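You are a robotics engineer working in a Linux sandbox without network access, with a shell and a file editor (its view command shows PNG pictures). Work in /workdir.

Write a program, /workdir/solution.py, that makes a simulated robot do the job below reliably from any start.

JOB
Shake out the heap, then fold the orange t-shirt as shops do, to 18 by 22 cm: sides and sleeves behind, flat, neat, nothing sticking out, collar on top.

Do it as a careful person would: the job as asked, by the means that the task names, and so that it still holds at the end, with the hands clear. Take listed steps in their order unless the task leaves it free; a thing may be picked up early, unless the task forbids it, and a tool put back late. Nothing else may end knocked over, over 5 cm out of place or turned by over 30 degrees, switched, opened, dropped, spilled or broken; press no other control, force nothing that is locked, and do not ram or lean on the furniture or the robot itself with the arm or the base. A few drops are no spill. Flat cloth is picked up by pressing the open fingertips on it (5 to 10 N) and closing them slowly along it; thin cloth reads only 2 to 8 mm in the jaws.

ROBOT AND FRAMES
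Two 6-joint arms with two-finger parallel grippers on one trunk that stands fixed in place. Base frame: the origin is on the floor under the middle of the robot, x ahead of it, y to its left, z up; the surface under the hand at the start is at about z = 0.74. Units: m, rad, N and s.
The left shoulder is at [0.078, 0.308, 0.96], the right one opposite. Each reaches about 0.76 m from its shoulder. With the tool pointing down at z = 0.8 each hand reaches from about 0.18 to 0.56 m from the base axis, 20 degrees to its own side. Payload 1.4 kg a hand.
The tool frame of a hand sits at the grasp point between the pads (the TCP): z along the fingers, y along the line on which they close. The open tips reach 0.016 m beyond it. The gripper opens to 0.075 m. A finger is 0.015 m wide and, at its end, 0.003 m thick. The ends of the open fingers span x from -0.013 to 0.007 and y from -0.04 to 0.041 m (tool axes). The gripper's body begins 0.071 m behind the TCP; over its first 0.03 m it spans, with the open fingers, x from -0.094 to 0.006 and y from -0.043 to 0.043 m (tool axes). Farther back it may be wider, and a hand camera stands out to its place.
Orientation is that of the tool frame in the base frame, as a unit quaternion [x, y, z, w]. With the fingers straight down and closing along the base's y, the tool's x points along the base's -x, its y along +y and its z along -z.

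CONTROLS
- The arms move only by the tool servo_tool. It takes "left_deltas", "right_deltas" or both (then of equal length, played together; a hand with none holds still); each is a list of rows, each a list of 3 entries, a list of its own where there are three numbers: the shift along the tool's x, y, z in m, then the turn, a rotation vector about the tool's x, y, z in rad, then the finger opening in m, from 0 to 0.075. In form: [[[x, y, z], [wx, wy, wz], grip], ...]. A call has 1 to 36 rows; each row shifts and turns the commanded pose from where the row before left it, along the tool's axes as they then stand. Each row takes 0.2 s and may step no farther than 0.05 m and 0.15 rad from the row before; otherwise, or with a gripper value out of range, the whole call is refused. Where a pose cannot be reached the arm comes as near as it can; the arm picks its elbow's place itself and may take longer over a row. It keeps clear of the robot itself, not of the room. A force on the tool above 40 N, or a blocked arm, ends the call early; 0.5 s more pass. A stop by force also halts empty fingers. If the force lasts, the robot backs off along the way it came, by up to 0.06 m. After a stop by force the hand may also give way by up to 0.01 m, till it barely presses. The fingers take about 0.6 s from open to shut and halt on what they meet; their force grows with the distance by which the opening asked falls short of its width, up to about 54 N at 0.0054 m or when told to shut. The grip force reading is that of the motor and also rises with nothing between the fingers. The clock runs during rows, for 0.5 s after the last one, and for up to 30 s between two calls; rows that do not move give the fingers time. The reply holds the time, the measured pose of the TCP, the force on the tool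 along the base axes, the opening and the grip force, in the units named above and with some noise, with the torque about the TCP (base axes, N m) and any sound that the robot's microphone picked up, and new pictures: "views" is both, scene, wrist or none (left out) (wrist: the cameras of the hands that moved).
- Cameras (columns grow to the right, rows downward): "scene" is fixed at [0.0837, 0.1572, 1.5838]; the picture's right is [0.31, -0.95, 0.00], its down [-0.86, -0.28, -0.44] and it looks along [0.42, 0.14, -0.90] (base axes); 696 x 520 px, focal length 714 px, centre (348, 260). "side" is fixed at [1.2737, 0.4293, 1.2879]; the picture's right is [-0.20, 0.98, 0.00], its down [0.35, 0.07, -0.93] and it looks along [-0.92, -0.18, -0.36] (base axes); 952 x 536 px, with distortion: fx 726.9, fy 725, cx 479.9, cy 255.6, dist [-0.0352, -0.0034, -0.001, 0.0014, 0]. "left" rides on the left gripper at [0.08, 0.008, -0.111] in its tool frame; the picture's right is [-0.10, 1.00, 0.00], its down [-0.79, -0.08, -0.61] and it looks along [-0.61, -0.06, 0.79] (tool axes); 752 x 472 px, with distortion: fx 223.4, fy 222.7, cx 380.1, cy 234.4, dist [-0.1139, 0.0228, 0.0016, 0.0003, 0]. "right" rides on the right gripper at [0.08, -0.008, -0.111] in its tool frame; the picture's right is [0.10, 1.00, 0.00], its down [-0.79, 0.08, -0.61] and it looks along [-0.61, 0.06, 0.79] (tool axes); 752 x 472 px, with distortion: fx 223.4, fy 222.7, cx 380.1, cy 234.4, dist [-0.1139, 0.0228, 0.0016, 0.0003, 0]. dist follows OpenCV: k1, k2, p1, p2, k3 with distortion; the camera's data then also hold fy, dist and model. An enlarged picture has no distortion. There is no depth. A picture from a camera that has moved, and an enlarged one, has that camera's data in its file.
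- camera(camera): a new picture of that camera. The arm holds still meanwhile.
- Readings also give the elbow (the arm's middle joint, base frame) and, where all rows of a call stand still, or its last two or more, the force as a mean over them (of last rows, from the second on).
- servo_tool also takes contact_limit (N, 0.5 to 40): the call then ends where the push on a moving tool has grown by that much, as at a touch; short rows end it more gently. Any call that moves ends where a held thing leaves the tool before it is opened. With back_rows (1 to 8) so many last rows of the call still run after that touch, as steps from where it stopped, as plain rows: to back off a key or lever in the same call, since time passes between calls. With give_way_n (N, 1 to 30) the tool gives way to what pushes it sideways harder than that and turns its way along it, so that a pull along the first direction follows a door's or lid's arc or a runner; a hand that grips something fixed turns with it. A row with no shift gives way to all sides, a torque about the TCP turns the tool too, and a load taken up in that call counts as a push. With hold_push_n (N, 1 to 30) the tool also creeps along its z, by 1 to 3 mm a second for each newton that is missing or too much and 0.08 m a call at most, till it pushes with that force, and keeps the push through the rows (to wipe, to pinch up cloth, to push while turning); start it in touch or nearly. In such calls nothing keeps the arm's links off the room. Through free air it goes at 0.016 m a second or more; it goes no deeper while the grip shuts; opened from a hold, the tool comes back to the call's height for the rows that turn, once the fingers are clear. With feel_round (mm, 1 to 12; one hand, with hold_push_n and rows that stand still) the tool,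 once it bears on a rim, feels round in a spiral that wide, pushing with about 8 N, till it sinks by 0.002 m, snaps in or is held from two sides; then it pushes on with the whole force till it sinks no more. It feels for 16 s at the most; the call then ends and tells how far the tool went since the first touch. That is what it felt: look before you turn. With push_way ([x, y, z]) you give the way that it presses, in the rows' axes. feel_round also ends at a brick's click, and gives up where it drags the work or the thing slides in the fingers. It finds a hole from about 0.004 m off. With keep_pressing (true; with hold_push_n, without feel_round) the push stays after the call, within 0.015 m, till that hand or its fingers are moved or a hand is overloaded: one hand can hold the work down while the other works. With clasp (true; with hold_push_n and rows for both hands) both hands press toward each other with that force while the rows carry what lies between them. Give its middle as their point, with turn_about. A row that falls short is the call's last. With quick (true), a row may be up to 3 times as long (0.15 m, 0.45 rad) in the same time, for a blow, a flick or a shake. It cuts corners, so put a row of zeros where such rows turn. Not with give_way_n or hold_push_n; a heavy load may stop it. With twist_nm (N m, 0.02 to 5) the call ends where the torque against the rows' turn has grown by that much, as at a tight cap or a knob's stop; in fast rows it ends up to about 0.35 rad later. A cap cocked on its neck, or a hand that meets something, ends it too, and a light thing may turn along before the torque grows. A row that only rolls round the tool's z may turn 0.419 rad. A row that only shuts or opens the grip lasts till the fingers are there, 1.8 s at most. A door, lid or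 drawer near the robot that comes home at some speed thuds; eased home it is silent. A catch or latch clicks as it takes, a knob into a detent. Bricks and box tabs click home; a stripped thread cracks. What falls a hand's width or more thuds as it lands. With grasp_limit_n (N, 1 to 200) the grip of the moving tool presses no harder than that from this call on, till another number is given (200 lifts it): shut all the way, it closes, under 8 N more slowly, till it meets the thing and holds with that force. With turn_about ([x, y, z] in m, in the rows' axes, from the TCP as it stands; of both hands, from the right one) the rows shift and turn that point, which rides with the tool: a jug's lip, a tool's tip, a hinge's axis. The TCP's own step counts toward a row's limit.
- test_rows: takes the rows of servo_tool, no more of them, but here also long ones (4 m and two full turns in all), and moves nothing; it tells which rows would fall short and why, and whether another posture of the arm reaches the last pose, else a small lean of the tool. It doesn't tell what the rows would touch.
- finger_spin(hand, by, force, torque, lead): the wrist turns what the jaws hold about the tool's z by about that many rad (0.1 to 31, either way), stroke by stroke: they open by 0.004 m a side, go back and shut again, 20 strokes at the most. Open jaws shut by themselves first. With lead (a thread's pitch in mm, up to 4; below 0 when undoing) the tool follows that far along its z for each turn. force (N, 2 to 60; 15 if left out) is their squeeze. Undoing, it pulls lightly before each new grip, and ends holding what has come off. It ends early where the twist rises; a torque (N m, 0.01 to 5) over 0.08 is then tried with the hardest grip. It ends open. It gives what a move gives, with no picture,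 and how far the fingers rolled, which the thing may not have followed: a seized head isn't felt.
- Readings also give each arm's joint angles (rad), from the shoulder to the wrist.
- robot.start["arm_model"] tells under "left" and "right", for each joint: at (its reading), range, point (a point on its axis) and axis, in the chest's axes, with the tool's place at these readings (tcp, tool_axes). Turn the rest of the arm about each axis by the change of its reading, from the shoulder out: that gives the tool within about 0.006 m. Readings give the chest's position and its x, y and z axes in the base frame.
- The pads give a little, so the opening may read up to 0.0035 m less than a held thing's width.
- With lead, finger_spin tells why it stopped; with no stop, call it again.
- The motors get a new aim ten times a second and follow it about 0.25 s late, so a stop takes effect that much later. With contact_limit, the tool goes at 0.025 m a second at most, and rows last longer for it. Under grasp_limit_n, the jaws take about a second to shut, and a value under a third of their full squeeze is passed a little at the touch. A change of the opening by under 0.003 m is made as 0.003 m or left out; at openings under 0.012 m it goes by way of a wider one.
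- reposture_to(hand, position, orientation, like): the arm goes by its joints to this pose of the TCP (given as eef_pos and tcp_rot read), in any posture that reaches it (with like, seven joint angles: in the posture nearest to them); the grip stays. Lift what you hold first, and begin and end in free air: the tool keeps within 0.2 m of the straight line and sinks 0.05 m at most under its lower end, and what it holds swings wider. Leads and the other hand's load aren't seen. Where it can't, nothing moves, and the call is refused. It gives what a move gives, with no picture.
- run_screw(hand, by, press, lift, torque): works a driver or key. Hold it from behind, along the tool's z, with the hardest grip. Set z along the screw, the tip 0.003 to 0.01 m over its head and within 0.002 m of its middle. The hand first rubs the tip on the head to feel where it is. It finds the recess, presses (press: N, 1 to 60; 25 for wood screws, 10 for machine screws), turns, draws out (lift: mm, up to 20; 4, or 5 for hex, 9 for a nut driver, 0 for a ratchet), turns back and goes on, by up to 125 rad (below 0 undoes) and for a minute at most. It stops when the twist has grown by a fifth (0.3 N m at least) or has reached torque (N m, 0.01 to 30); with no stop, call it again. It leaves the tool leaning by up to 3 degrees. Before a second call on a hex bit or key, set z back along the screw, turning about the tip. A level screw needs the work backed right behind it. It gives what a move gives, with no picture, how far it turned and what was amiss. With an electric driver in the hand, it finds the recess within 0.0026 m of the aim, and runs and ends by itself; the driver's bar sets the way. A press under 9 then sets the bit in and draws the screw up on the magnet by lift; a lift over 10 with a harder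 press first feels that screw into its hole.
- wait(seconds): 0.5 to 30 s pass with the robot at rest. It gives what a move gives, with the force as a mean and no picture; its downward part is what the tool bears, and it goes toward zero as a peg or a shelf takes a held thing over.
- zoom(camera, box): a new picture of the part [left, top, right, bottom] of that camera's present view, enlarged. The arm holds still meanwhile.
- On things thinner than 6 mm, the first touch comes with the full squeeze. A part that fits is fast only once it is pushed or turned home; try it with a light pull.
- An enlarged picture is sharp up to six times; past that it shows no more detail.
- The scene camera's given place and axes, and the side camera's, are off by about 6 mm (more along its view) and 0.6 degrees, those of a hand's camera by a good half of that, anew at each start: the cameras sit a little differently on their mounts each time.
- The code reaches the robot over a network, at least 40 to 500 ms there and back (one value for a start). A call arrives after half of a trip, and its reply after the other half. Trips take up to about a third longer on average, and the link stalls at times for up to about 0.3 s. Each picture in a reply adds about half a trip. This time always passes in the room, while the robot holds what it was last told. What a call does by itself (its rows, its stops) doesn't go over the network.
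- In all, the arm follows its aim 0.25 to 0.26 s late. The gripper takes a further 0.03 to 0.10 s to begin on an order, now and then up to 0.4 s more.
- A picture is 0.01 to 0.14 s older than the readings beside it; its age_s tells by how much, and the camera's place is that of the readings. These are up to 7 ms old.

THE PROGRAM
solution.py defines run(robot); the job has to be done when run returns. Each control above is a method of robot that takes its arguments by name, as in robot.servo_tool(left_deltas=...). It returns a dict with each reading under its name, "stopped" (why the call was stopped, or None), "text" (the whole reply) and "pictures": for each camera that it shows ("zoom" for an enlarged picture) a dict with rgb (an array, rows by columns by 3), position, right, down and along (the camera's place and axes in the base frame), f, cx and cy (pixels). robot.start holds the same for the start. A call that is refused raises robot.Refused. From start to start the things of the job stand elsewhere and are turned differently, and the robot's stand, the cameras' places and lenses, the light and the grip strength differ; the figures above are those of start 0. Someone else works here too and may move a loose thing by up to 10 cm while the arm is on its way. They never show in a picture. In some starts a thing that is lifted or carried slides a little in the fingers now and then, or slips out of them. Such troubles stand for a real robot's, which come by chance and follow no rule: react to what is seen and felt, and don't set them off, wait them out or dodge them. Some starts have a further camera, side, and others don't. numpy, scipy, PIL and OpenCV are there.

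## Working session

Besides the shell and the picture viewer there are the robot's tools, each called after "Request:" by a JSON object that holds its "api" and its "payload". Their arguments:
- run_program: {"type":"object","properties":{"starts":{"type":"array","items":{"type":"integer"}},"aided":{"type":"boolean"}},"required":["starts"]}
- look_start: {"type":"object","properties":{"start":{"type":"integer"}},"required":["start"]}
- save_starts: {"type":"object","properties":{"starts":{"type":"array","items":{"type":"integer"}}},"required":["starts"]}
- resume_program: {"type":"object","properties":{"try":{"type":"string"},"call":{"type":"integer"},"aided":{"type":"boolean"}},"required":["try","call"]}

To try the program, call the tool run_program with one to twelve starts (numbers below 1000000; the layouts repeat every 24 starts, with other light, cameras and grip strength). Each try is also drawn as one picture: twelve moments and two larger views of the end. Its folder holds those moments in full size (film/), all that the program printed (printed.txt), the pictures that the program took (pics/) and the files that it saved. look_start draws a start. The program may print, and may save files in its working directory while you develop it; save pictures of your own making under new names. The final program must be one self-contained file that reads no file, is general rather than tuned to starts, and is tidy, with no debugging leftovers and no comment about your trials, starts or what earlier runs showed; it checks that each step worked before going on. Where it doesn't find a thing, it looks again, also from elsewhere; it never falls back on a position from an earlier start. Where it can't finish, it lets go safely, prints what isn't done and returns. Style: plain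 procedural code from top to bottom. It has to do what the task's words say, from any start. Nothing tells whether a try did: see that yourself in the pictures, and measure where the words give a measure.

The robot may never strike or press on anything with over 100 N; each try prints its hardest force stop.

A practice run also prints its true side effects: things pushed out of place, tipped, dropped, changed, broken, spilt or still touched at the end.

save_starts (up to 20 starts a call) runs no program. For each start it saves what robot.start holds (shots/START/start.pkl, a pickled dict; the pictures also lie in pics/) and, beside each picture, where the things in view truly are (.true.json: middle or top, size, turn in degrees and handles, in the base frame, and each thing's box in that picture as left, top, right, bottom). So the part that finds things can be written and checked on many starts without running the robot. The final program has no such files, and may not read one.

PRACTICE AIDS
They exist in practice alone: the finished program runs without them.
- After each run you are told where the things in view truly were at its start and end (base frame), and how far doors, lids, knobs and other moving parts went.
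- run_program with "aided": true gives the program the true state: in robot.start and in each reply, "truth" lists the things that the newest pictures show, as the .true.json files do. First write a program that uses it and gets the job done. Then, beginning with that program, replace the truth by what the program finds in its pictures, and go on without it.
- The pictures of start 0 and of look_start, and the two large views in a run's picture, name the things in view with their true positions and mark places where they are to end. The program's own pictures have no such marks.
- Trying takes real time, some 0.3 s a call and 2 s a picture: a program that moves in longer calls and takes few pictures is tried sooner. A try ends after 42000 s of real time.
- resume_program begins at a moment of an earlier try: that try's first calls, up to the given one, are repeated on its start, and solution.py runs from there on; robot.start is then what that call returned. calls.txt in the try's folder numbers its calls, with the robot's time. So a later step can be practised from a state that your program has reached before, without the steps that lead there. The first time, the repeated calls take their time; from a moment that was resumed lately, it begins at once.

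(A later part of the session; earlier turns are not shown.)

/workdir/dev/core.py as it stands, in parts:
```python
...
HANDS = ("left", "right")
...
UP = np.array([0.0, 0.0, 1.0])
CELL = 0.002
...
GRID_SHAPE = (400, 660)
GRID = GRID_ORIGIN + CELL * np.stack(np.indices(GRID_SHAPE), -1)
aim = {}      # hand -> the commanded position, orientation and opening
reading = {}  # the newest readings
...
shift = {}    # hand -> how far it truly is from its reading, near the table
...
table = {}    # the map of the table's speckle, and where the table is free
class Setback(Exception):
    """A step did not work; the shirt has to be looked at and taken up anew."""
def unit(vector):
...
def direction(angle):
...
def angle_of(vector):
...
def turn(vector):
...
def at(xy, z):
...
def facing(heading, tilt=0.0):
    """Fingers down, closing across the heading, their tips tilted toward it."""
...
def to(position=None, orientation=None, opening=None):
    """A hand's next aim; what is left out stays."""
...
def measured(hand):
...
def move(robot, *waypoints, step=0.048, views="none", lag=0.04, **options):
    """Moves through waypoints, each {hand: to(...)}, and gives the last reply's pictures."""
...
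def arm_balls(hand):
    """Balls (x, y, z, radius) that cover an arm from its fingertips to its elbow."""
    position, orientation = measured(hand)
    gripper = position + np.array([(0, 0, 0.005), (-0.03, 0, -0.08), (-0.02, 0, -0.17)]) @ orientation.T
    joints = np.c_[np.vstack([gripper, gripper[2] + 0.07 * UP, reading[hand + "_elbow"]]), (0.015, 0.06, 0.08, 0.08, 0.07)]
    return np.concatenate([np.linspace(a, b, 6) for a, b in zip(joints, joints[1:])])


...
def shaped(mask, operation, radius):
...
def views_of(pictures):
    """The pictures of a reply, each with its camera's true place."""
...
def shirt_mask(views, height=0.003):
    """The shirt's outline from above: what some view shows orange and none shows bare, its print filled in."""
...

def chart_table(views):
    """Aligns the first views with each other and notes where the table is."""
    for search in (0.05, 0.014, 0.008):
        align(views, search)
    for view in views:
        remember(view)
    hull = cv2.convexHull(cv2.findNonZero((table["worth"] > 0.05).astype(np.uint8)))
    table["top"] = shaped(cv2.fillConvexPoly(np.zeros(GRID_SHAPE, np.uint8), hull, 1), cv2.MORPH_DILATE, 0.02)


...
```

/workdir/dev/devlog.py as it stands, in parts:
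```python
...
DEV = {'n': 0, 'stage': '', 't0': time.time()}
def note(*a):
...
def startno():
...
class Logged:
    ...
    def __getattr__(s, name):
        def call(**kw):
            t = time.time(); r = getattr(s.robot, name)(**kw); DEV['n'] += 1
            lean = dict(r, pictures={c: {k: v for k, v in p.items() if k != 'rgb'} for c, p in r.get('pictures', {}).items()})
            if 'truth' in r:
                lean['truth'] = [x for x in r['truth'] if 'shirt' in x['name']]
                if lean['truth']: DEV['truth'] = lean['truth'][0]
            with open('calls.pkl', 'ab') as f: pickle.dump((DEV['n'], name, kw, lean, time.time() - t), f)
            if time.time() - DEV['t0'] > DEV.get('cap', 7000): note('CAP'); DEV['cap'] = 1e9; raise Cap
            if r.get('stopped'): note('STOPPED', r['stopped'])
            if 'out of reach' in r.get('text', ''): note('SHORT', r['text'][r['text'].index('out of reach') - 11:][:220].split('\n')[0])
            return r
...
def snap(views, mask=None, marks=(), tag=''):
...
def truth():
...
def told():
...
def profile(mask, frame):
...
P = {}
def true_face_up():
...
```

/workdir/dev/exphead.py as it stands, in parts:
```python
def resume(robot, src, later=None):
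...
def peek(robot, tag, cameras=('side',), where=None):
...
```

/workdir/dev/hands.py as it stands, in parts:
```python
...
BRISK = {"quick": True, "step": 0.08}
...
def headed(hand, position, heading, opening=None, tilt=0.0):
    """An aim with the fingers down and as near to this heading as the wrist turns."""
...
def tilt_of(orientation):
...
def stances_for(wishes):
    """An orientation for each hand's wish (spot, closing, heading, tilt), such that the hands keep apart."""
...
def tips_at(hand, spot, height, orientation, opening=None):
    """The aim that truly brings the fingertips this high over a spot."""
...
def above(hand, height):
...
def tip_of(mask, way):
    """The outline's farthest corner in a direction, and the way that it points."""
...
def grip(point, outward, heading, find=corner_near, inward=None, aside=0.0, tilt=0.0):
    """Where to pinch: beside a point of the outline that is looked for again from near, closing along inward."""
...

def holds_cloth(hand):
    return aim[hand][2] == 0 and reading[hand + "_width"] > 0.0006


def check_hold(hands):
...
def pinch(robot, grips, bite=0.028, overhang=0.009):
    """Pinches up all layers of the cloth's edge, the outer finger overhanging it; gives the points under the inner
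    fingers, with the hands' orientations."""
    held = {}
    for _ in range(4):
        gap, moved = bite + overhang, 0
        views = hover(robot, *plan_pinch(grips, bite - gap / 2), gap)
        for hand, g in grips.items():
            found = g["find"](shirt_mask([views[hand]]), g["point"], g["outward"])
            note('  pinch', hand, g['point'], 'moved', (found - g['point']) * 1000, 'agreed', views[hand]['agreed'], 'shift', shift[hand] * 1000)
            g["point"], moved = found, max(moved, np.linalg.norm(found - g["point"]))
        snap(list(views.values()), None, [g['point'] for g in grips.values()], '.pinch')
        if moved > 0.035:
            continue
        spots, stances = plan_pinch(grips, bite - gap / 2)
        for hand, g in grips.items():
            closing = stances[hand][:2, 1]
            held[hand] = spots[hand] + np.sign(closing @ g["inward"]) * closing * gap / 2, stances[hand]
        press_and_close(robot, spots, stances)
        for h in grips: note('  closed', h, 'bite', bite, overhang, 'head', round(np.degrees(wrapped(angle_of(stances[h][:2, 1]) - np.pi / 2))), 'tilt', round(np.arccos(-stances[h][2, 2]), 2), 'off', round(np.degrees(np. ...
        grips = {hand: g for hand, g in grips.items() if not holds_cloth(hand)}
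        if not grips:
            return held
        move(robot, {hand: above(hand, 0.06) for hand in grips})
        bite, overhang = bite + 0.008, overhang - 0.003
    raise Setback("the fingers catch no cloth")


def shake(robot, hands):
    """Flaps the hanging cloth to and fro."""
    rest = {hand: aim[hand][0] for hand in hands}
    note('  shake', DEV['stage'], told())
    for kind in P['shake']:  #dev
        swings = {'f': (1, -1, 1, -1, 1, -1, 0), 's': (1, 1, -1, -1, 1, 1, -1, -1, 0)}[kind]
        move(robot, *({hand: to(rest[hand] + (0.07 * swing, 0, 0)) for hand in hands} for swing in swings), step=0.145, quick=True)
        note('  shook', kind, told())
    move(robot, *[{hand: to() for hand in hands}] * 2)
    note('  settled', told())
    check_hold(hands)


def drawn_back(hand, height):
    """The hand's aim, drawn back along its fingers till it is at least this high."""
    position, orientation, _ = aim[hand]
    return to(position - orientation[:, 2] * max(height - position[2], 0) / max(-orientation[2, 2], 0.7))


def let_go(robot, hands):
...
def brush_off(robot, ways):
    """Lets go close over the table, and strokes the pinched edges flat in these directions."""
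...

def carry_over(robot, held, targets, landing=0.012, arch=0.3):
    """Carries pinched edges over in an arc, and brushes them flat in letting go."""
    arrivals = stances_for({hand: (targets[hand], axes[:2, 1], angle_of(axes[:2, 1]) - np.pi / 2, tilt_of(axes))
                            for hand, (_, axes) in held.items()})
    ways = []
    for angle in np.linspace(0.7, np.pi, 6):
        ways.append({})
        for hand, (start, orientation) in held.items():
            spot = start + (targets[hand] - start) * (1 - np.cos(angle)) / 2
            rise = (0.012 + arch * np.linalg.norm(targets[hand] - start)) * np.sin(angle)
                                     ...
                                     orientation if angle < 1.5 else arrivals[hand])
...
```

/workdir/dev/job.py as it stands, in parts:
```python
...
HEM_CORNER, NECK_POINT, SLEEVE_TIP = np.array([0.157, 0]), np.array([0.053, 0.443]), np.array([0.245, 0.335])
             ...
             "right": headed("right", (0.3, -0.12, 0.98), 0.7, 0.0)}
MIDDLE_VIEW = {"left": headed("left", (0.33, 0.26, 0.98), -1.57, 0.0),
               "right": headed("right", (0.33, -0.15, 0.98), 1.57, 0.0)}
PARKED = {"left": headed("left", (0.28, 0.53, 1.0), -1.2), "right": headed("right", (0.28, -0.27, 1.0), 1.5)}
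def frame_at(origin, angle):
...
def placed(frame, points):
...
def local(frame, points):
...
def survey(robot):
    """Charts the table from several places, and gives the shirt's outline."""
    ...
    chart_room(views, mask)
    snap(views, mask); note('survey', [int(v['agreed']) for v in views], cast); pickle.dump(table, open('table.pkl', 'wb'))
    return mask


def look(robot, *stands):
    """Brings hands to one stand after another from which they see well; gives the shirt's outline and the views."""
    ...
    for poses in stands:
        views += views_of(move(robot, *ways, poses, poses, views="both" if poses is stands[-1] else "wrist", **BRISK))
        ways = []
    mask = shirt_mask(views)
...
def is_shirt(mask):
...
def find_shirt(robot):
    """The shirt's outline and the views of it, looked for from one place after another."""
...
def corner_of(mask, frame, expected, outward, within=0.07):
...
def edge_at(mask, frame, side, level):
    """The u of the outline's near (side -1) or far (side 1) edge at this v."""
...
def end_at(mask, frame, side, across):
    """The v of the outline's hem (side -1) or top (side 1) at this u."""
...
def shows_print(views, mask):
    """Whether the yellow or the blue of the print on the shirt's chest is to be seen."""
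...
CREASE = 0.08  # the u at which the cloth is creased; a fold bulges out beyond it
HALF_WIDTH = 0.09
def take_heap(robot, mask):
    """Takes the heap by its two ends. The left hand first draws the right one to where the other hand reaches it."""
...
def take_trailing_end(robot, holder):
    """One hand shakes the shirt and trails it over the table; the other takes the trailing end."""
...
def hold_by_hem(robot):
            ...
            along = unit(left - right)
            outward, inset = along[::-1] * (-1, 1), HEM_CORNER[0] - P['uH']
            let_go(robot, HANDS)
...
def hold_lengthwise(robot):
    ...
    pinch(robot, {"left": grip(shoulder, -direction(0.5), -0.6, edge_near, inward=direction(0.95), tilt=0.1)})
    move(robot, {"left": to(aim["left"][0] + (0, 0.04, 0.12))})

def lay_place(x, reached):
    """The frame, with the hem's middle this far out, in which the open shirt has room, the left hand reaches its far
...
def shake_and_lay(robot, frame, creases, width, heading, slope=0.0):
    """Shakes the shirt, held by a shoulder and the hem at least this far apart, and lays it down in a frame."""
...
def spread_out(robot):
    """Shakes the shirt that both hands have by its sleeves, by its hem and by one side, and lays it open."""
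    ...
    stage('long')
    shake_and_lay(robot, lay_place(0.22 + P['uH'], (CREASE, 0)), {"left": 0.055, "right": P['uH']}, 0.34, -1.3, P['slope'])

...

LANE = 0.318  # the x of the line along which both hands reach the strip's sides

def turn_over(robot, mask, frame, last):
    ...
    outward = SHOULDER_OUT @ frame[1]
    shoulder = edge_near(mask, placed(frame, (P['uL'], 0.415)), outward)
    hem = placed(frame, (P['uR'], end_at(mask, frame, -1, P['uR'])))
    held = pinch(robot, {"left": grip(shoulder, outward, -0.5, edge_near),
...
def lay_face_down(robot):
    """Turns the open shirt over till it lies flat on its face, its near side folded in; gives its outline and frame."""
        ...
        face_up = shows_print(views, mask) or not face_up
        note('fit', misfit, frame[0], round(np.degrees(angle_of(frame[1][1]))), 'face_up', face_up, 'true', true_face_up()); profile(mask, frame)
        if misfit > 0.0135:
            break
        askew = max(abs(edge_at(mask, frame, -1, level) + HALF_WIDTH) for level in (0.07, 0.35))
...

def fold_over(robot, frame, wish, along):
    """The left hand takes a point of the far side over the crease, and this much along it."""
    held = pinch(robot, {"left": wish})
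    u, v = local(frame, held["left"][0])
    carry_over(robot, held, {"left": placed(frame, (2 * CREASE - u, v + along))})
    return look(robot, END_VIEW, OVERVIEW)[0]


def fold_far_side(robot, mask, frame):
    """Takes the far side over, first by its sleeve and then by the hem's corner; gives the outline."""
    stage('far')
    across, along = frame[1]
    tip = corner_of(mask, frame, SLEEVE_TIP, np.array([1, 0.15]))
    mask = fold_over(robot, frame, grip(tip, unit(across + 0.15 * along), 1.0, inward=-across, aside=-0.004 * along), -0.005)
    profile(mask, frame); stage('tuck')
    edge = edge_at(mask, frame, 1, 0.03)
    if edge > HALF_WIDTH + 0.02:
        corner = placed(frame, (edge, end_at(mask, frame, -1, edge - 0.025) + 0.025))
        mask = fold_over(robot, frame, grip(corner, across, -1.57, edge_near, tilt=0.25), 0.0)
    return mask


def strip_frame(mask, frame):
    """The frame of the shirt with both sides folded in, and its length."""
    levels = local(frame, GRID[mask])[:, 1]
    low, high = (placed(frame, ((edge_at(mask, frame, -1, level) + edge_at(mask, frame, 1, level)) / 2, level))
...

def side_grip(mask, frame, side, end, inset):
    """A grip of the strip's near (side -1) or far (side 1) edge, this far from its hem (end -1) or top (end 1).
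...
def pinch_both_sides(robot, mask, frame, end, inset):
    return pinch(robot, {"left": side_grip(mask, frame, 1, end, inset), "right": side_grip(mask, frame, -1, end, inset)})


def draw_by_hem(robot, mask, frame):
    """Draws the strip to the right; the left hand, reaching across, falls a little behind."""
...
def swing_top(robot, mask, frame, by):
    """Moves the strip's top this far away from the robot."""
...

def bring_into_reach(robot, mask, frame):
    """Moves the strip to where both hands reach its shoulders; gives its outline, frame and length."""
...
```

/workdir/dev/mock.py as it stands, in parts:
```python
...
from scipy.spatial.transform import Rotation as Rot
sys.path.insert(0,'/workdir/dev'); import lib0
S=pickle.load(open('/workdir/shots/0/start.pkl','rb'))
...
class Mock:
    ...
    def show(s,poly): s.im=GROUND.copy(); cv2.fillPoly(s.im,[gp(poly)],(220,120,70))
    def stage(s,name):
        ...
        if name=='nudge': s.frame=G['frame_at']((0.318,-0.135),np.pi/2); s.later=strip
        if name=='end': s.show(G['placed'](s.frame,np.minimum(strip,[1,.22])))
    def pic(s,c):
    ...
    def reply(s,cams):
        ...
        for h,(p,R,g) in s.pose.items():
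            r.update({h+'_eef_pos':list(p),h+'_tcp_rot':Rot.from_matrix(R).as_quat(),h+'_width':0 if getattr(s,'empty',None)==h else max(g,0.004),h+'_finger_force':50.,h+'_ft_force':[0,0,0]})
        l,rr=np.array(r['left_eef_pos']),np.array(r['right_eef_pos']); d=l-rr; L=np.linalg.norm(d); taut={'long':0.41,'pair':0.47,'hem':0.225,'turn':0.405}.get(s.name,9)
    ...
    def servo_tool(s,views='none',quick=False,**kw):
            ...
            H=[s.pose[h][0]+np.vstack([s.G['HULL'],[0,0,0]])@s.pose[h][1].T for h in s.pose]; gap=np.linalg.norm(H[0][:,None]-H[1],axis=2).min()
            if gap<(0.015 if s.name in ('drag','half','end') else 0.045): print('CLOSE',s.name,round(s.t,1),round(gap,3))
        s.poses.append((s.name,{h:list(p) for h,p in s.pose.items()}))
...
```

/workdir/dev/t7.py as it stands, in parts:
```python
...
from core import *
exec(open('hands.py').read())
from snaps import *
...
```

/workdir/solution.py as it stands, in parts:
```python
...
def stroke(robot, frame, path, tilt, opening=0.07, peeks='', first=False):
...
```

View /workdir/view/a.png

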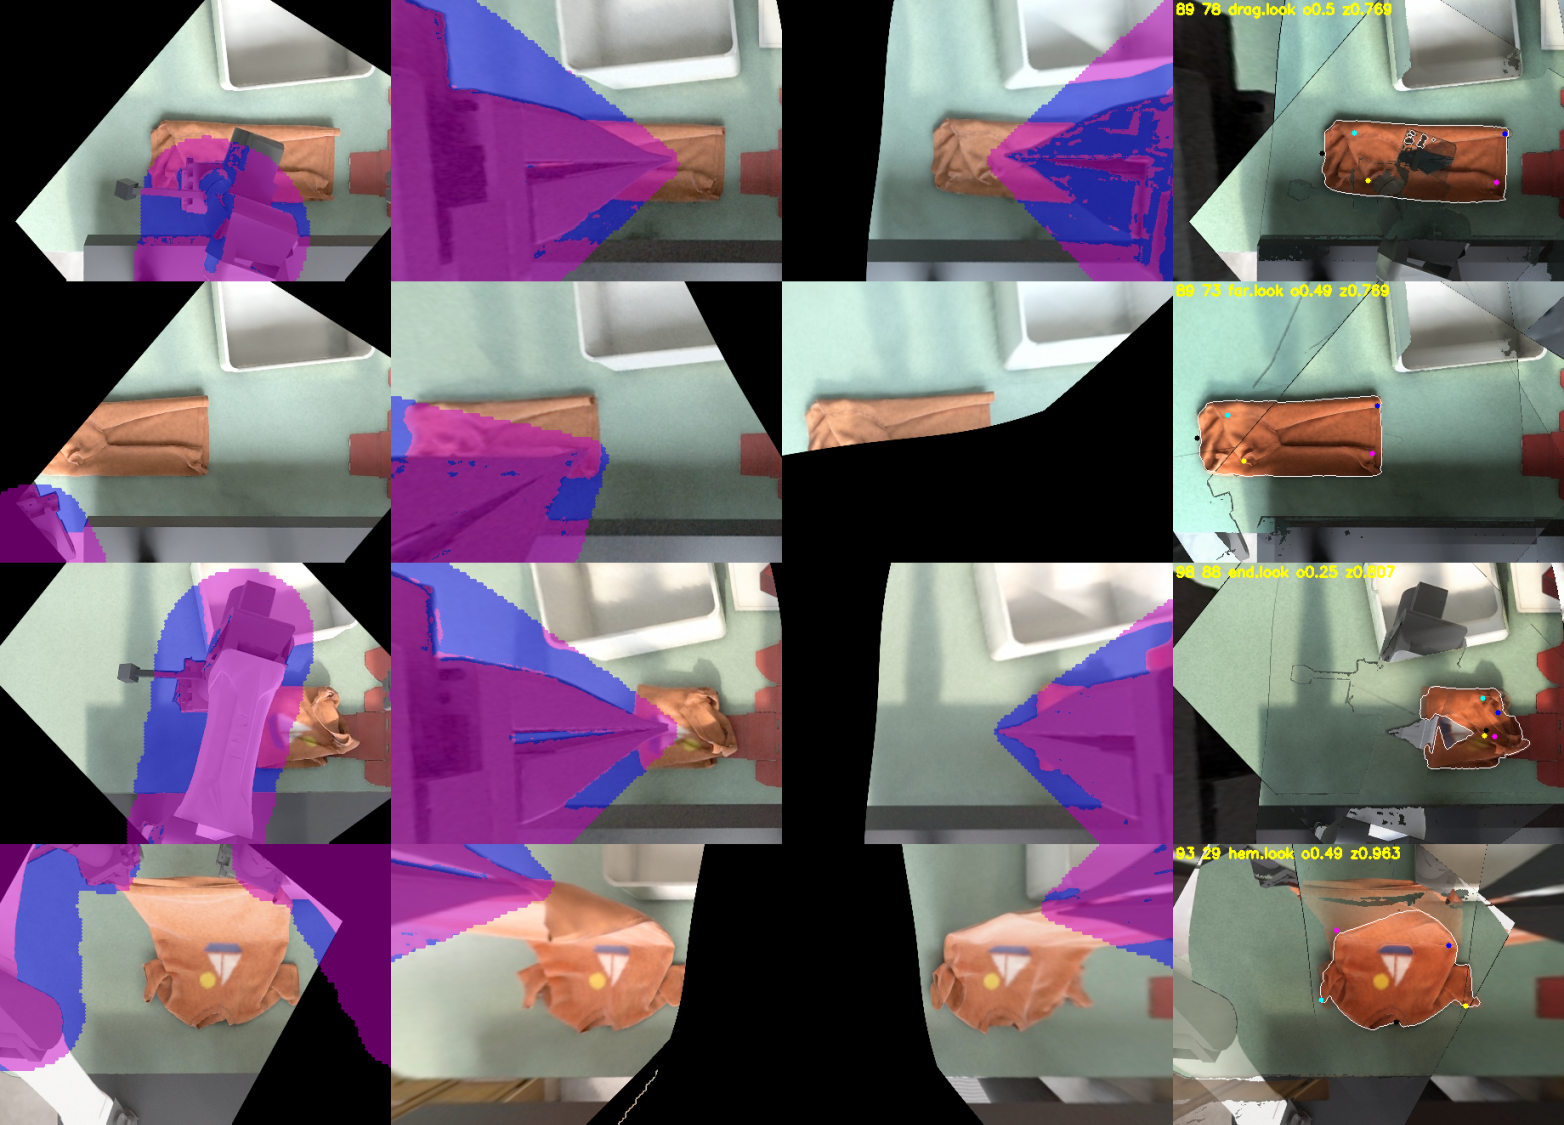

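```bash
cd /workdir/dev; cat > edit.py <<'E'
def sub(path, pairs):
    s=open(path).read()
    for a,b in pairs:
        assert s.count(a)==1,(path,a,s.count(a))
        s=s.replace(a,b)
    open(path,'w').write(s)
def between(path,a,b,new):
    s=open(path).read(); assert s.count(a)==1,(a,s.count(a)); i=s.index(a); j=s.index(b,i) if b else len(s)
    open(path,'w').write(s[:i]+new+s[j:])
E
python - <<'E'
from edit import *
sub('core.py',[
('''    gripper = position + np.array([(0, 0, 0.005), (-0.03, 0, -0.08), (-0.02, 0, -0.17)]) @ orientation.T
    joints = np.c_[np.vstack([gripper, gripper[2] + 0.07 * UP, reading[hand + "_elbow"]]), (0.015, 0.06, 0.08, 0.08, 0.07)]
''','''    gripper = np.array([(0, 0, 0.005), (-0.03, 0, -0.08), (-0.09, 0, -0.12), (-0.02, 0, -0.17)])
    gripper = position + gripper @ orientation.T
    joints = np.vstack([gripper, gripper[-1] + 0.07 * UP, reading[hand + "_elbow"]])
    joints = np.c_[joints, (0.015, 0.06, 0.06, 0.08, 0.08, 0.07)]
'''),
('''def chart_table(views):''','''def hull_of(mask):
    hull = np.zeros(GRID_SHAPE, np.uint8)
    if mask.any():
        cv2.fillConvexPoly(hull, cv2.convexHull(cv2.findNonZero(mask.astype(np.uint8))), 1)
    return hull > 0


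def chart_table(views):'''),
('''    hull = cv2.convexHull(cv2.findNonZero((table["worth"] > 0.05).astype(np.uint8)))
    table["top"] = shaped(cv2.fillConvexPoly(np.zeros(GRID_SHAPE, np.uint8), hull, 1), cv2.MORPH_DILATE, 0.02)
''','''    table["top"] = shaped(hull_of(table["worth"] > 0.05), cv2.MORPH_DILATE, 0.02)
'''),
])
sub('hands.py',[
('''def holds_cloth(hand):
    return aim[hand][2] == 0 and reading[hand + "_width"] > 0.0006
''','''def holds_cloth(hand, thickness=0.0006):
    return aim[hand][2] == 0 and reading[hand + "_width"] > thickness
'''),
('''        grips = {hand: g for hand, g in grips.items() if not holds_cloth(hand)}
        if not grips:
            return held
        move(robot, {hand: above(hand, 0.06) for hand in grips})
''','''        grips = {hand: g for hand, g in grips.items() if not holds_cloth(hand, 0.0012)}
        if not grips:
            return held
        let_go(robot, grips)
'''),
])
between('hands.py','def shake(robot','def drawn_back','''def shake(robot, hands):
    """Flaps the hanging cloth to and fro."""
    rest = {hand: aim[hand][0] for hand in hands}
    swings = ({hand: to(rest[hand] + (0.07 * swing, 0, 0)) for hand in hands} for swing in (1, -1, 1, -1, 1, -1, 0))
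    move(robot, *swings, step=0.145, lag=0.15, quick=True)
    move(robot, *[{hand: to() for hand in hands}] * 2, lag=0.06)
    note('  settled', DEV['stage'], told())
    check_hold(hands)


''')
between('hands.py','def carry_over(robot',None,'''def carry_over(robot, start, orientation, target):
    """The left hand carries a pinched edge over in an arc, and brushes it flat in letting go."""
    closing = orientation[:2, 1]
    arrival = stances_for({"left": (target, closing, angle_of(closing) - np.pi / 2, tilt_of(orientation))})["left"]
    ways = []
    for angle in np.linspace(0.7, np.pi, 6):
        spot = start + (target - start) * (1 - np.cos(angle)) / 2
        height = 0.006 * (1 + angle / np.pi) + (0.012 + 0.3 * np.linalg.norm(target - start)) * np.sin(angle)
        ways.append({"left": tips_at("left", spot, height, orientation if angle < 1.5 else arrival)})
    move(robot, *ways, step=0.035)
    check_hold(["left"])
    brush_off(robot, {"left": unit(target - start)})
''')
sub('job.py',[
('''MIDDLE_VIEW = {"left": headed("left", (0.33, 0.26, 0.98), -1.57, 0.0),
               "right": headed("right", (0.33, -0.15, 0.98), 1.57, 0.0)}''','''MIDDLE_VIEW = {"left": headed("left", (0.33, 0.24, 1.0), -1.57, 0.0, tilt=0.2),
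               "right": headed("right", (0.33, -0.03, 1.0), 1.57, 0.0)}'''),
('''    snap(views, mask); note('survey', [int(v['agreed']) for v in views], cast); pickle.dump(table, open('table.pkl', 'wb'))
''','''    snap(views, mask); note('survey', [int(v['agreed']) for v in views], cast); pickle.dump(table, open('table.pkl', 'wb'))  #dev
'''),
('''        views += views_of(move(robot, *ways, poses, poses, views="both" if poses is stands[-1] else "wrist", **BRISK))
''','''        cameras = "both" if poses is stands[-1] and poses is not MIDDLE_VIEW else "wrist"
        views += views_of(move(robot, *ways, poses, poses, views=cameras, **BRISK))
'''),
('''    move(robot, {"left": to(aim["left"][0] + (0, 0.04, 0.12))})''','''    move(robot, {"left": to(aim["left"][0] + (0, 0.11, 0.1))})'''),
("HEM_CORNER[0] - P['uH']","HEM_CORNER[0] - HALF_WIDTH"),
('''    shake_and_lay(robot, lay_place(0.22 + P['uH'], (CREASE, 0)), {"left": 0.055, "right": P['uH']}, 0.34, -1.3, P['slope'])''',
 '''    shake_and_lay(robot, lay_place(0.31, (CREASE, 0)), {"left": 0.055, "right": HALF_WIDTH}, 0.34, -1.3, P['slope'])'''),
("LANE = 0.318  #","LANE = 0.325  #"),
("(P['uL'], 0.415)","(0.097, 0.415)"),
("hem = placed(frame, (P['uR'], end_at(mask, frame, -1, P['uR'])))","hem = placed(frame, (0.095, end_at(mask, frame, -1, 0.095)))"),
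('''        note('fit', misfit, frame[0], round(np.degrees(angle_of(frame[1][1]))), 'face_up', face_up, 'true', true_face_up()); profile(mask, frame)
''','''        note('fit', misfit, frame[0], round(np.degrees(angle_of(frame[1][1]))), 'face_up', face_up, 'true', true_face_up())
        profile(mask, frame)
'''),
])
between('job.py','def fold_over(robot','def strip_frame','''def fold_over(robot, frame, wish, along):
    """The left hand takes a point of the far side over the crease, and this much along it."""
    start, orientation = pinch(robot, {"left": wish})["left"]
    u, v = local(frame, start)
    carry_over(robot, start, orientation, placed(frame, (2 * CREASE - u, v + along)))


def fold_sides(robot):
    """Lays the shirt on its face, the near side folded in, and takes the far side over: first by its sleeve, then by
    the hem's corner."""
    mask, frame = lay_face_down(robot)
    stage('far')
    across, along = frame[1]
    tip = corner_of(mask, frame, SLEEVE_TIP, np.array([1, 0.15]))
    fold_over(robot, frame, grip(tip, unit(across + 0.15 * along), 1.0, inward=-across, aside=-0.004 * along), -0.005)
    mask, _ = find_shirt(robot)
    profile(mask, frame)
    stage('tuck')
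    edge = edge_at(mask, frame, 1, 0.03)
    if edge > HALF_WIDTH + 0.02:
        corner = placed(frame, (edge, end_at(mask, frame, -1, edge - 0.025) + 0.025))
        fold_over(robot, frame, grip(corner, across, -1.57, edge_near, tilt=0.25), 0.0)


''')
between('job.py','def strip_frame','def side_grip','''def strip_frame(mask):
    """The frame of the shirt with both sides folded in, and its length."""
    frame = frame_at((0, 0), np.pi / 2)
    for _ in range(2):
        levels = local(frame, GRID[mask])[:, 1]
        low, high = (placed(frame, ((edge_at(mask, frame, -1, level) + edge_at(mask, frame, 1, level)) / 2, level))
                     for level in (levels.min() + 0.07, levels.max() - 0.08))
        frame = frame_at(low, angle_of(high - low))
    bottom, top = end_at(mask, frame, -1, 0), max(end_at(mask, frame, 1, across) for across in (-0.05, 0.05))
    width = np.ptp(np.percentile(local(frame, GRID[mask])[:, 0], (0.3, 99.7)))
    profile(mask, (placed(frame, (0, bottom)), frame[1]))
    note('strip', placed(frame, (0, bottom)), round(np.degrees(angle_of(frame[1][1]))), top - bottom, width)
    if not (0.38 < top - bottom < 0.46 and width < 0.225):
        raise Setback("the sides don't lie folded in")
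    return (placed(frame, (0, bottom)), frame[1]), top - bottom


''')
between('job.py','def bring_into_reach',None,'''def bring_into_reach(robot):
    """Moves the strip to where both hands reach its shoulders; gives its outline, frame and length."""
    stage('strip')
    mask, _ = find_shirt(robot)
    for _ in range(5):
        frame, length = strip_frame(mask)
        x, y = placed(frame, (0, length))
        if y > 0.32:
            draw_by_hem(robot, mask, frame)
        elif not -0.025 < x - LANE < 0.025:
            swing_top(robot, mask, frame, LANE - x)
        else:
            return mask, frame, length
        mask, _ = look(robot, MIDDLE_VIEW)
    raise Setback("the shirt doesn't come within reach")


def carry_shoulders_over(robot, mask, frame, length):
    """Takes both shoulders over toward the hem. They stop short of it, for the pinched end comes down turned back."""
    stage('half')
    held = pinch_both_sides(robot, mask, frame, 1, 0.018)
    note('  held', [local(frame, held[h][0]) for h in HANDS])
    ways = []
    for angle in np.linspace(0.55, np.pi, 8):
        share = angle / np.pi
        ways.append({})
        for hand, side in zip(HANDS, (1, -1)):
            u, v = local(frame, held[hand][0])
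            radius = v - length / 2
            spot = (u + 0.018 * side - 0.008 * share, length / 2 + radius * np.cos(angle) + P['short'] * share)
            height = 0.6 * radius * np.sin(angle) + 0.035 * share
            ways[-1][hand] = tips_at(hand, placed(frame, spot), height, held[hand][1])
    move(robot, *ways, step=0.035)
    check_hold(HANDS)
    let_go(robot, HANDS)


def look_at_packet(robot):
    """The outline of the shirt that is folded in half, and how much of its print shows."""
    mask, views = look(robot, MIDDLE_VIEW)
    if not is_shirt(mask):
        raise Setback("the shirt is not to be seen on the table")
    mask = hull_of(shirt_mask(views, 0.015))
    snap(views, mask, truth(), '.packet')
    return mask, shows_print(views, mask)


def unroll_collar(robot, mask, frame):
    """The left hand pins the fold down, and the right one strokes the turned-back collar over the hem."""
    stage('unroll')
    fold = end_at(mask, frame, 1, 0)
    middle = (edge_at(mask, frame, -1, fold - 0.04) + edge_at(mask, frame, 1, fold - 0.04)) / 2
    note('  fold', fold, middle, 'bottom', end_at(mask, frame, -1, 0))
    across, along = frame[1]
    pinning, stroking = turn(-0.7 * at(across, 0)) @ facing(angle_of(across)), facing(angle_of(along), 0.45)

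    def both(pin, stroke):
        """Aims for the fingertips, each given by how far it is beyond the fold and how high."""
        return {"left": tips_at("left", placed(frame, (middle, fold + pin[0])), pin[1], pinning, 0.0),
                "right": tips_at("right", placed(frame, (middle, fold + stroke[0])), stroke[1], stroking, 0.07)}

    shift.update({hand: np.zeros(3) for hand in HANDS})
    ways = both((0.14, 0.16), (-0.08, 0.16)), both((0.08, 0.09), (-0.05, 0.09)), both((0, 0.065), (-0.044, 0.06))
    for view in views_of(move(robot, *ways, both((-0.005, 0.06), (-0.045, 0.055)), views="wrist")):
        hand = view["camera"]
        shift[hand] = view["error"][3:] + (measured(hand)[0] - aim[hand][0]) * (0.8, 0.5, 0.5)
        note('  shift', hand, shift[hand], view['agreed'])
    move(robot, *(both((-0.02, pin), (-0.049, stroke)) for pin, stroke in
                  ((0.03, 0.055), (0, 0.04), (-0.004, 0.025), (-0.004, 0.015))), step=0.03)
    note('  pinned', [(measured(h)[0], reading[h + '_ft_force']) for h in HANDS], told())
    move(robot, both((-0.02, -0.004), (-0.105, 0.016)), both((-0.02, -0.004), (-0.24, 0.018)), step=0.022)
    move(robot, {hand: above(hand, 0.06) for hand in HANDS})


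def fold_in_half(robot):
    """Folds the strip so that the chest and the collar come to lie on top, and measures what has come of it."""
    mask, frame, length = bring_into_reach(robot)
    carry_shoulders_over(robot, mask, frame, length)
    mask, _ = look_at_packet(robot)
    for _ in range(1):
        unroll_collar(robot, mask, frame)
        stage('end')
        mask, face_up = look_at_packet(robot)
        size = np.sort(cv2.minAreaRect(np.argwhere(mask).astype(np.float32))[1]) * CELL
        note('END', size, mask.sum() * CELL ** 2 / size.prod(), face_up, 'v', end_at(mask, frame, -1, 0), end_at(mask, frame, 1, 0), told(), DEV.get('truth', {}).get('corners'))


# ---------------------------------------------------------------- the whole job

def withdraw(robot, hands):
    """Lets go, and takes one hand after the other up and out of the way; a hand that is held up steps aside first."""
    for hand in hands:
        side = 1 if hand == "left" else -1
        for dodge in ((0, 0, 0), (0, 0.08 * side, 0.02), (0.05, 0.04 * side, 0.05), (-0.05, 0.04 * side, 0.05)):
            try:
                move(robot, {hand: to(aim[hand][0] + dodge, None, 0.04)})
                move(robot, {hand: drawn_back(hand, 0.9)}, {hand: to(aim[hand][0] + (0, 0.1 * side, 0.17))}, {hand: PARKED[hand]})
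                break
            except Setback:
                note('WITHDRAW held up', hand)
                continue


def carriers():
    """The hands that hold the shirt up."""
    return [hand for hand in HANDS if holds_cloth(hand) and aim[hand][0][2] > 0.85]


def twice(robot, step):
    """Does a step, and after a setback that leaves the shirt on the table tries it once more."""
    try:
        step(robot)
    except Setback as setback:
        note('SETBACK (first)', setback)
        if carriers():
            raise
        withdraw(robot, HANDS)
        step(robot)


def take_up_anew(robot, attempt):
    """Gets the shirt into both hands again after a setback; each attempt takes it by another end."""
    holder = max(carriers(), key=lambda hand: aim[hand][0][2], default=None)
    withdraw(robot, [hand for hand in HANDS if hand != holder])
    if holder is None:
        holder, way = "left", direction(np.pi / 2 + (0, 0, 0.7, -0.6)[attempt % 4])
        pinch(robot, {holder: grip(*tip_of(find_shirt(robot)[0], way), -0.3)})
    take_trailing_end(robot, holder)


def run(robot):
    robot = Logged(robot); n = startno()  #dev
    P.update(slope=(0, 0.12)[n % 2], taut=(-0.004, 0.004)[n // 2 % 2], wipe=(n + n // 4) % 2, short=(0.06, 0.075, 0.09)[n % 3]); note(P)  #dev
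    stage('survey')
    mask = survey(robot)
    for attempt in range(8):
        try:
            if attempt == 0 and is_shirt(mask):
                take_heap(robot, mask)
            else:
                take_up_anew(robot, attempt)
            spread_out(robot)
            twice(robot, fold_sides)
            twice(robot, fold_in_half)
            return
        except Cap: return  #dev
        except Setback as setback:
            note('SETBACK', setback)
            stage('setback')
            if time.time() - DEV['t0'] > 4000: return  #dev
    withdraw(robot, HANDS)
''')
E
cat core.py hands.py job.py devlog.py > ../solution.py
python - <<'E'
import sys; sys.path.insert(0,'/workdir/dev')
from edit import *
sub('/workdir/dev/mock.py',[
("""        if name=='end': s.show""","""        if name=='strip' and s.later is None: s.show(G['placed'](s.frame,strip))
        if name=='half': s.later=np.minimum(strip,[1,.2])
        if name=='end': s.show"""),
("""h+'_finger_force':50.,""","""h+'_finger_force':50.,h+'_elbow':[0.1,0.3 if h=='left' else -0.3,1.2],"""),
("('drag','half','end')","('drag','half','end','unroll')"),
])
E
time python mock.py 100 101; BASIN=0.465,0.248,0.8 python mock.py 102; SLIP=turn:left python mock.py 103; tail -22 /tmp/000_start100/log.txt | cut -c1-150
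```

```text
CLOSE half 154.6 0.004
100 time 178.59999999999994
CLOSE half 154.9 0.004
101 time 178.89999999999995
CLOSE half 155.2 0.004
102 time 179.19999999999993
[44 t89.0] SETBACK (first) the left hand holds no cloth
[44 t89.0] SETBACK the left hand holds no cloth
CLOSE half 239.1 0.004
103 time 263.1000000000001
[71 t143.7] strip [0.329 0.186] 90 0.426 0.18
[72 t146.0]   pinch left [0.418 0.204] moved [2. 0.] agreed 89.0 shift [0.005 0.116 0.006]
[72 t146.0]   pinch right [0.24  0.206] moved [0. 0.] agreed 52.0 shift [-0.024  0.006 -0.009]
[73 t148.1]   closed left bite 0.028 0.009 head -90 tilt 0.52 off 0 lag [ 0. -0.  0.] 0 w 0.004 50.0
[73 t148.1]   closed right bite 0.028 0.009 head 90 tilt 0.52 off 0 lag [ 0. -0. -0.] 0 w 0.004 50.0
[76 t154.6] drag look [68, 96] area 0.0778 open 0.9 top 0.75 [0. 0. 0. 0. 0. 0. 0. 0. 0. 0. 0. 0. 0. 0. 0.]
[76 t154.6]   profile [-0.004  0.43 ] [-0.089 -0.089 -0.089 -0.089 -0.088 -0.088 -0.088  0.089  0.089  0.089  0.089  0.088  0.09   0.09 ]
[76 t154.6] strip [ 0.319 -0.13 ] 90 0.4282 0.1789
[77 t156.9]   pinch left [0.406 0.278] moved [2.014 0.007] agreed 66.0 shift [-0.01   0.059  0.001]
[77 t156.9]   pinch right [0.23  0.276] moved [-2.445 -0.008] agreed 93.0 shift [-0.046 -0.025 -0.011]
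[78 t159.0]   closed left bite 0.028 0.009 head -90 tilt 0.52 off 0 lag [-0. -0.  0.] 0 w 0.004 50.0
[78 t159.0]   closed right bite 0.028 0.009 head 90 tilt 0.52 off 0 lag [ 0. -0. -0.] 0 w 0.004 50.0
[78 t159.0]   held [array([0.062, 0.408]), array([-0.062,  0.406])]
[81 t166.5] half look [103, 90] area 0.036 open 0.9 top 0.75 [0. 0. 0. 0. 0. 0. 0. 0. 0. 0. 0. 0. 0. 0. 0.]
[81 t166.5]   print [np.int64(0), np.int64(0)]
[81 t166.5]   fold 0.187 0.0003 bottom -0.0029
[82 t170.6]   shift left [-0.  0.  0.] 90.0
[82 t170.6]   shift right [-0. -0.  0.] 85.0
[83 t172.3]   pinned [(array([0.319, 0.047, 0.748]), [0, 0, 0]), (array([0.319, 0.001, 0.769]), [0, 0, 0])] open 0.9 top 0.75 [0. 0. 0. 0. 0. 0. 0. 0.
[86 t178.6] end look [101, 88] area 0.0396 open 0.9 top 0.75 [0. 0. 0. 0. 0. 0. 0. 0. 0. 0. 0. 0. 0. 0. 0.]
[86 t178.6]   print [np.int64(0), np.int64(0)]
[86 t178.6] END [0.174 0.212] 1.0187 False v -0.002 0.2061 open 0.9 top 0.75 [0. 0. 0. 0. 0. 0. 0. 0. 0. 0. 0. 0. 0. 0. 0.] None
real	0m19.161s
user	0m20.030s
sys	0m0.463s
```

```bash
cd /workdir/dev; python - <<'E'
from edit import *
sub('job.py',[
('''    return pinch(robot, {"left": side_grip(mask, frame, 1, end, inset), "right": side_grip(mask, frame, -1, end, inset)})
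''','''    grips = {"left": side_grip(mask, frame, 1, end, inset), "right": side_grip(mask, frame, -1, end, inset)}
    move(robot, {hand: to((grips[hand]["point"][0], *aim[hand][0][1:])) for hand in HANDS}, **BRISK)
    return pinch(robot, grips)
'''),
])
E
cat core.py hands.py job.py devlog.py > ../solution.py; python mock.py 100
cat > exp15.py <<'E'

def run(robot):
    robot = Logged(robot); n = startno()
    resume(robot, f'017_start{n}', '023_start96' if n == 96 else None)
    P.update(short=0.085)
    mask, _ = look(robot, MIDDLE_VIEW)
    frame, length = strip_frame(mask)
    carry_shoulders_over(robot, mask, frame, length)
    mask, _ = look_at_packet(robot)
    peek(robot, '1', where=(0.33, -0.02, 0.78))
    unroll_collar(robot, mask, frame)
    stage('end')
    mask, face_up = look_at_packet(robot)
    size = np.sort(cv2.minAreaRect(np.argwhere(mask).astype(np.float32))[1]) * CELL
    note('END', size, mask.sum() * CELL ** 2 / size.prod(), face_up, 'v', end_at(mask, frame, -1, 0), end_at(mask, frame, 1, 0), told(), DEV.get('truth', {}).get('corners'))
    peek(robot, '2', where=(0.33, -0.02, 0.78))
E
cat core.py hands.py job.py devlog.py exphead.py exp15.py > ../solution.py; cat mockr.py | head -30; python mockr.py 96 70 2>&1 | tail -8 | cut -c1-200
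```

```text
100 time 180.5999999999999
"""dry run of a resume experiment: mockr.py start call [tryno]"""
import sys,os,shutil,pickle,numpy as np
from mock import *
from cl import load
n,call=sys.argv[1],int(sys.argv[2]); tr=sys.argv[3] if len(sys.argv)>3 else '000'
src=sys.argv[4] if len(sys.argv)>4 else '017'
d=f'/tmp/{tr}_start{n}'; shutil.rmtree(d,ignore_errors=True); os.makedirs(d); os.chdir(d)
G={}; exec(compile(open('/workdir/solution.py').read(),'/workdir/solution.py','exec'),G); m=Mock(G)
rec=[r for r in load(f'/workdir/runs/{src}_start{n}/views.pkl') if r['n']==call][-1]
for h in m.pose: m.pose[h]=list(rec['aim'][h])
mask=np.unpackbits(rec['mask'])[:400*660].reshape(400,660)
c=max(cv2.findContours(mask,cv2.RETR_EXTERNAL,cv2.CHAIN_APPROX_SIMPLE)[0],key=len)[:,0]
m.show(G['GRID'][c[:,1],c[:,0]]); m.name='half'
m.start=m.reply([]); m.start['truth']=[rec['truth']]
old=G['resume']
def res(*a):
    out=old(*a); G['cast'].clear(); G['table'].pop('scene_error')
    for h in G['droop']: G['droop'][h]=np.zeros(3)
    return out
G['resume']=res
G['run'](m); print('time',m.t); os.system('cut -c1-150 log.txt')
[9 t18.2]   shift left [0. 0. 0.] 0.0
[9 t18.2]   shift right [ 0. -0.  0.] 0.0
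[10 t19.9]   pinned [(array([0.324, 0.274, 0.748]), [0, 0, 0]), (array([0.324, 0.228, 0.769]), [0, 0, 0])] open 0.9 top 0.75 [0. 0. 0. 0. 0. 0. 0. 0. 
[13 t26.2] end look [0, 0] area 0.072 open 0.9 top 0.75 [0. 0. 0. 0. 0. 0. 0. 0. 0. 0. 0. 0. 0. 0. 0.]
[13 t26.2]   print [np.int64(0), np.int64(0)]
[13 t26.2] END [0.174 0.434] 0.9571 False v -0.01 0.406 open 0.9 top 0.75 [0. 0. 0. 0. 0. 0. 0. 0. 0. 0. 0. 0. 0. 0. 0.] None
[14 t26.2]   peek 2 [0.33 0.24 1.  ] [ 0.33 -0.03  1.  ] 0.004 0.004 open 0.9 top 0.75 [0. 0. 0. 0. 0. 0. 0. 0. 0. 0. 0. 0. 0. 0. 0.]
time 26.200000000000003
```

Request:
{"api": "resume_program", "payload": {"try": "023_start96", "call": 70, "aided": true}}

```text
start 96: the program ran to its end; ended at 185 s after 14 calls; force stops 0; side effects: none; picture: runs/028_start96/film.png
truly, at the start (base frame, m): orange t-shirt middle [0.417, 0.351, 0.772], its own corners (two of the hem, then the upper outer ends) [[0.496, 0.355, 0.741], [0.424, 0.346, 0.741], [0.368, 0.449, 0.741], [0.472, 0.274, 0.741]], the middle of its top edge [0.333, 0.373, 0.745], 20% lying open; red mailer left inner wall middle [0.34, -0.158, 0.741], turned to 0.0 degrees (shut 90.0, open 0.0); red mailer left wall top middle [0.34, -0.193, 0.741], turned to 0.0 degrees (shut 90.0, open 0.0); red mailer left outer wall middle [0.34, -0.229, 0.741], turned to -0.0 degrees (shut 90.0, open 0.0); red mailer left front ear middle [0.255, -0.241, 0.741], turned to -0.0 degrees (shut 90.0, open 0.0); red mailer left back ear middle [0.425, -0.241, 0.741], turned to 0.0 degrees (shut 90.0, open 0.0); red mailer left lid wing middle [0.511, -0.249, 0.741], turned to 0.0 degrees (shut 90.0, open 0.0); enamel basin middle [0.654, 0.015, 0.78], turned -88.0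 degrees
truly, at the end (base frame, m): orange t-shirt middle [0.329, -0.033, 0.753], its own corners (two of the hem, then the upper outer ends) [[0.39, -0.125, 0.744], [0.315, -0.108, 0.755], [0.397, -0.076, 0.757], [0.301, -0.057, 0.75]], the middle of its top edge [0.319, -0.129, 0.75], 26% lying open; red mailer left inner wall middle [0.34, -0.158, 0.741], turned to 0.0 degrees (shut 90.0, open 0.0); red mailer left wall top middle [0.34, -0.193, 0.741], turned to 0.0 degrees (shut 90.0, open 0.0); red mailer left outer wall middle [0.34, -0.229, 0.741], turned to -0.0 degrees (shut 90.0, open 0.0); red mailer left front ear middle [0.255, -0.241, 0.741], turned to -0.0 degrees (shut 90.0, open 0.0); red mailer left back ear middle [0.425, -0.241, 0.741], turned to 0.0 degrees (shut 90.0, open 0.0); red mailer left lid wing middle [0.511, -0.249, 0.741], turned to 0.0 degrees (shut 90.0, open 0.0); enamel basin middle [0.654, 0.015, 0.78], turned -88.0 degrees; red mailer middle [0.34, -0.35, 0.741], turned -90.0 degrees; red mailer front wall middle [0.254, -0.35, 0.741], turned to -0.0 degrees (shut 90.0, open 0.0); red mailer back wall middle [0.427, -0.35, 0.741], turned to -0.0 degrees (shut 90.0, open 0.0)
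truly, parts that move: red mailer left inner wall turns from 90 (shut) to 0 (open) degrees: 0 at the start, 0 to 0 on the way, 0 at the end; red mailer left wall top turns from 90 (shut) to 0 (open) degrees: 0 at the start, 0 to 0 on the way, 0 at the end; red mailer left outer wall turns from 90 (shut) to 0 (open) degrees: -0 at the start, -0 to -0 on the way, -0 at the end; red mailer left front ear turns from 90 (shut) to 0 (open) degrees: -0 at the start, -0 to -0 on the way, -0 at the end; red mailer left back ear turns from 90 (shut) to 0 (open) degrees: 0 at the start, 0 to 0 on the way, 0 at the end; red mailer left lid wing turns from 90 (shut) to 0 (open) degrees: 0 at the start, 0 to 0 on the way, 0 at the end; red mailer front wall turns from 90 (shut) to 0 (open) degrees: -0 at the start, -0 to -0 on the way, -0 at the end; red mailer back wall turns from 90 (shut) to 0 (open) degrees: -0 at the start, -0 to -0 on the way, -0 at the end
```

```bash
cd /workdir/dev; cut -c1-330 ../runs/028_start96/log.txt; python raw.py b.png 2 '028_*' 'peek' '' 0.7;  python snaps.py a.png 2 2 '028_start*' 'packet' 0.18 0.48 -0.22 0.16; python - <<'E'
import cv2,numpy as np
a=cv2.imread('/workdir/view/a.png'); b=cv2.imread('/workdir/view/b.png'); b=cv2.resize(b,(a.shape[1],b.shape[0]*a.shape[1]//b.shape[1])); cv2.imwrite('/workdir/view/a.png',np.vstack([a,b]))
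E
```

```text
[0 t155.9] resumed 5 drag.look
[1 t157.4]  look [68, 82] area 0.073 open 0.49 top 0.771 [ 0.376 -0.126  0.745  0.314 -0.112  0.763  0.402  0.212  0.755  0.286  0.191  0.761  0.326  0.279  0.745]
[1 t157.4]   profile [-0.008  0.409] [-0.085 -0.089 -0.091 -0.09  -0.09  -0.089 -0.087  0.081  0.089  0.091  0.091  0.09   0.087  0.087]
[1 t157.4] strip [ 0.331 -0.122] 90 0.4065 0.1803
[3 t160.7]   pinch left [0.414 0.254] moved [-2.015 -0.015] agreed 42.0 shift [ 3.975 -0.041  0.719]
[3 t160.7]   pinch right [0.242 0.268] moved [3.968 0.03 ] agreed 12.0 shift [-0.435 -0.713 -4.675]
[4 t164.0]   closed left bite 0.028 0.009 head -90 tilt 0.52 off 0 lag [-1.75  -2.365 18.207] 13.9 w 0.0034 54.3
[4 t164.0]   closed right bite 0.028 0.009 head 90 tilt 0.52 off 0 lag [ 8.005 17.574 27.176] 5.6 w 0.0034 54.2
[4 t164.0]   held [array([0.055, 0.376]), array([-0.055,  0.391])]
[7 t171.5] half look [56, 71] area 0.0363 open 0.25 top 0.803 [ 0.384 -0.119  0.743  0.305 -0.107  0.759  0.393 -0.04   0.778  0.302 -0.051  0.753  0.317  0.008  0.768]
[7 t171.5]   print [np.int64(197), np.int64(114)]
[8 t171.5]   peek 1 [0.333 0.242 0.997] [ 0.329 -0.029  1.   ] 0.0 0.0 open 0.25 top 0.803 [ 0.384 -0.119  0.743  0.305 -0.107  0.759  0.393 -0.04   0.778  0.302 -0.051  0.753  0.317  0.008  0.768]
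[8 t171.5]   fold 0.1982 -0.0033 bottom -0.0039
[9 t176.0]   shift right [ 0.002 -0.     0.   ] 22.0
[9 t176.0]   shift left [ 0.006  0.004 -0.003] 59.0
[10 t177.8]   pinned [(array([0.324, 0.058, 0.763]), [-1.0, 1.6, 5.4]), (array([0.326, 0.023, 0.774]), [-0.2, -0.5, 2.1])] open 0.24 top 0.801 [ 0.384 -0.119  0.743  0.305 -0.107  0.759  0.39  -0.037  0.782  0.302 -0.051  0.753  0.319  0.006  0.768]
[13 t184.1] end look [57, 74] area 0.0389 open 0.26 top 0.786 [ 0.39  -0.125  0.744  0.315 -0.108  0.755  0.397 -0.076  0.757  0.301 -0.057  0.75   0.319 -0.129  0.75 ]
[13 t184.1]   print [np.int64(564), np.int64(77)]
[13 t184.1] END [0.184 0.224] 0.9523 True v -0.024 0.192 open 0.26 top 0.786 [ 0.39  -0.125  0.744  0.315 -0.108  0.755  0.397 -0.076  0.757  0.301 -0.057  0.75   0.319 -0.129  0.75 ] [[0.421, -0.115, 0.746], [0.405, 0.059, 0.761], [0.236, 0.067, 0.762], [0.25, -0.146, 0.759]]
[14 t184.1]   peek 2 [0.33  0.241 0.997] [ 0.328 -0.029  1.001] 0.0 0.0 open 0.26 top 0.786 [ 0.39  -0.125  0.744  0.315 -0.108  0.755  0.397 -0.076  0.757  0.301 -0.057  0.75   0.319 -0.129  0.75 ]
```

View /workdir/view/a.png

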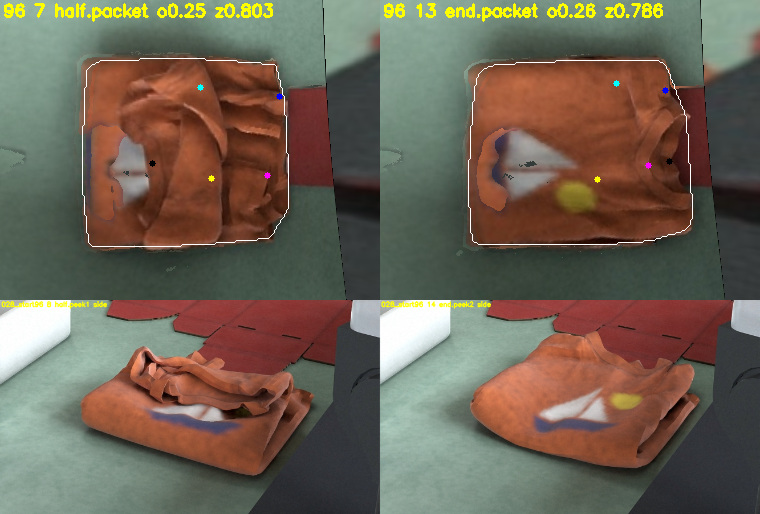

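```bash
cd /workdir/dev; sed -i "s/short=(0.06, 0.075, 0.09)\[n % 3\]/short=0.085/" job.py; sed -i "s/DEV.get('cap', 7000)/DEV.get('cap', 8500)/" devlog.py; cat core.py hands.py job.py devlog.py > ../solution.py; python mock.py 100
```

```text
100 time 180.5999999999999
```

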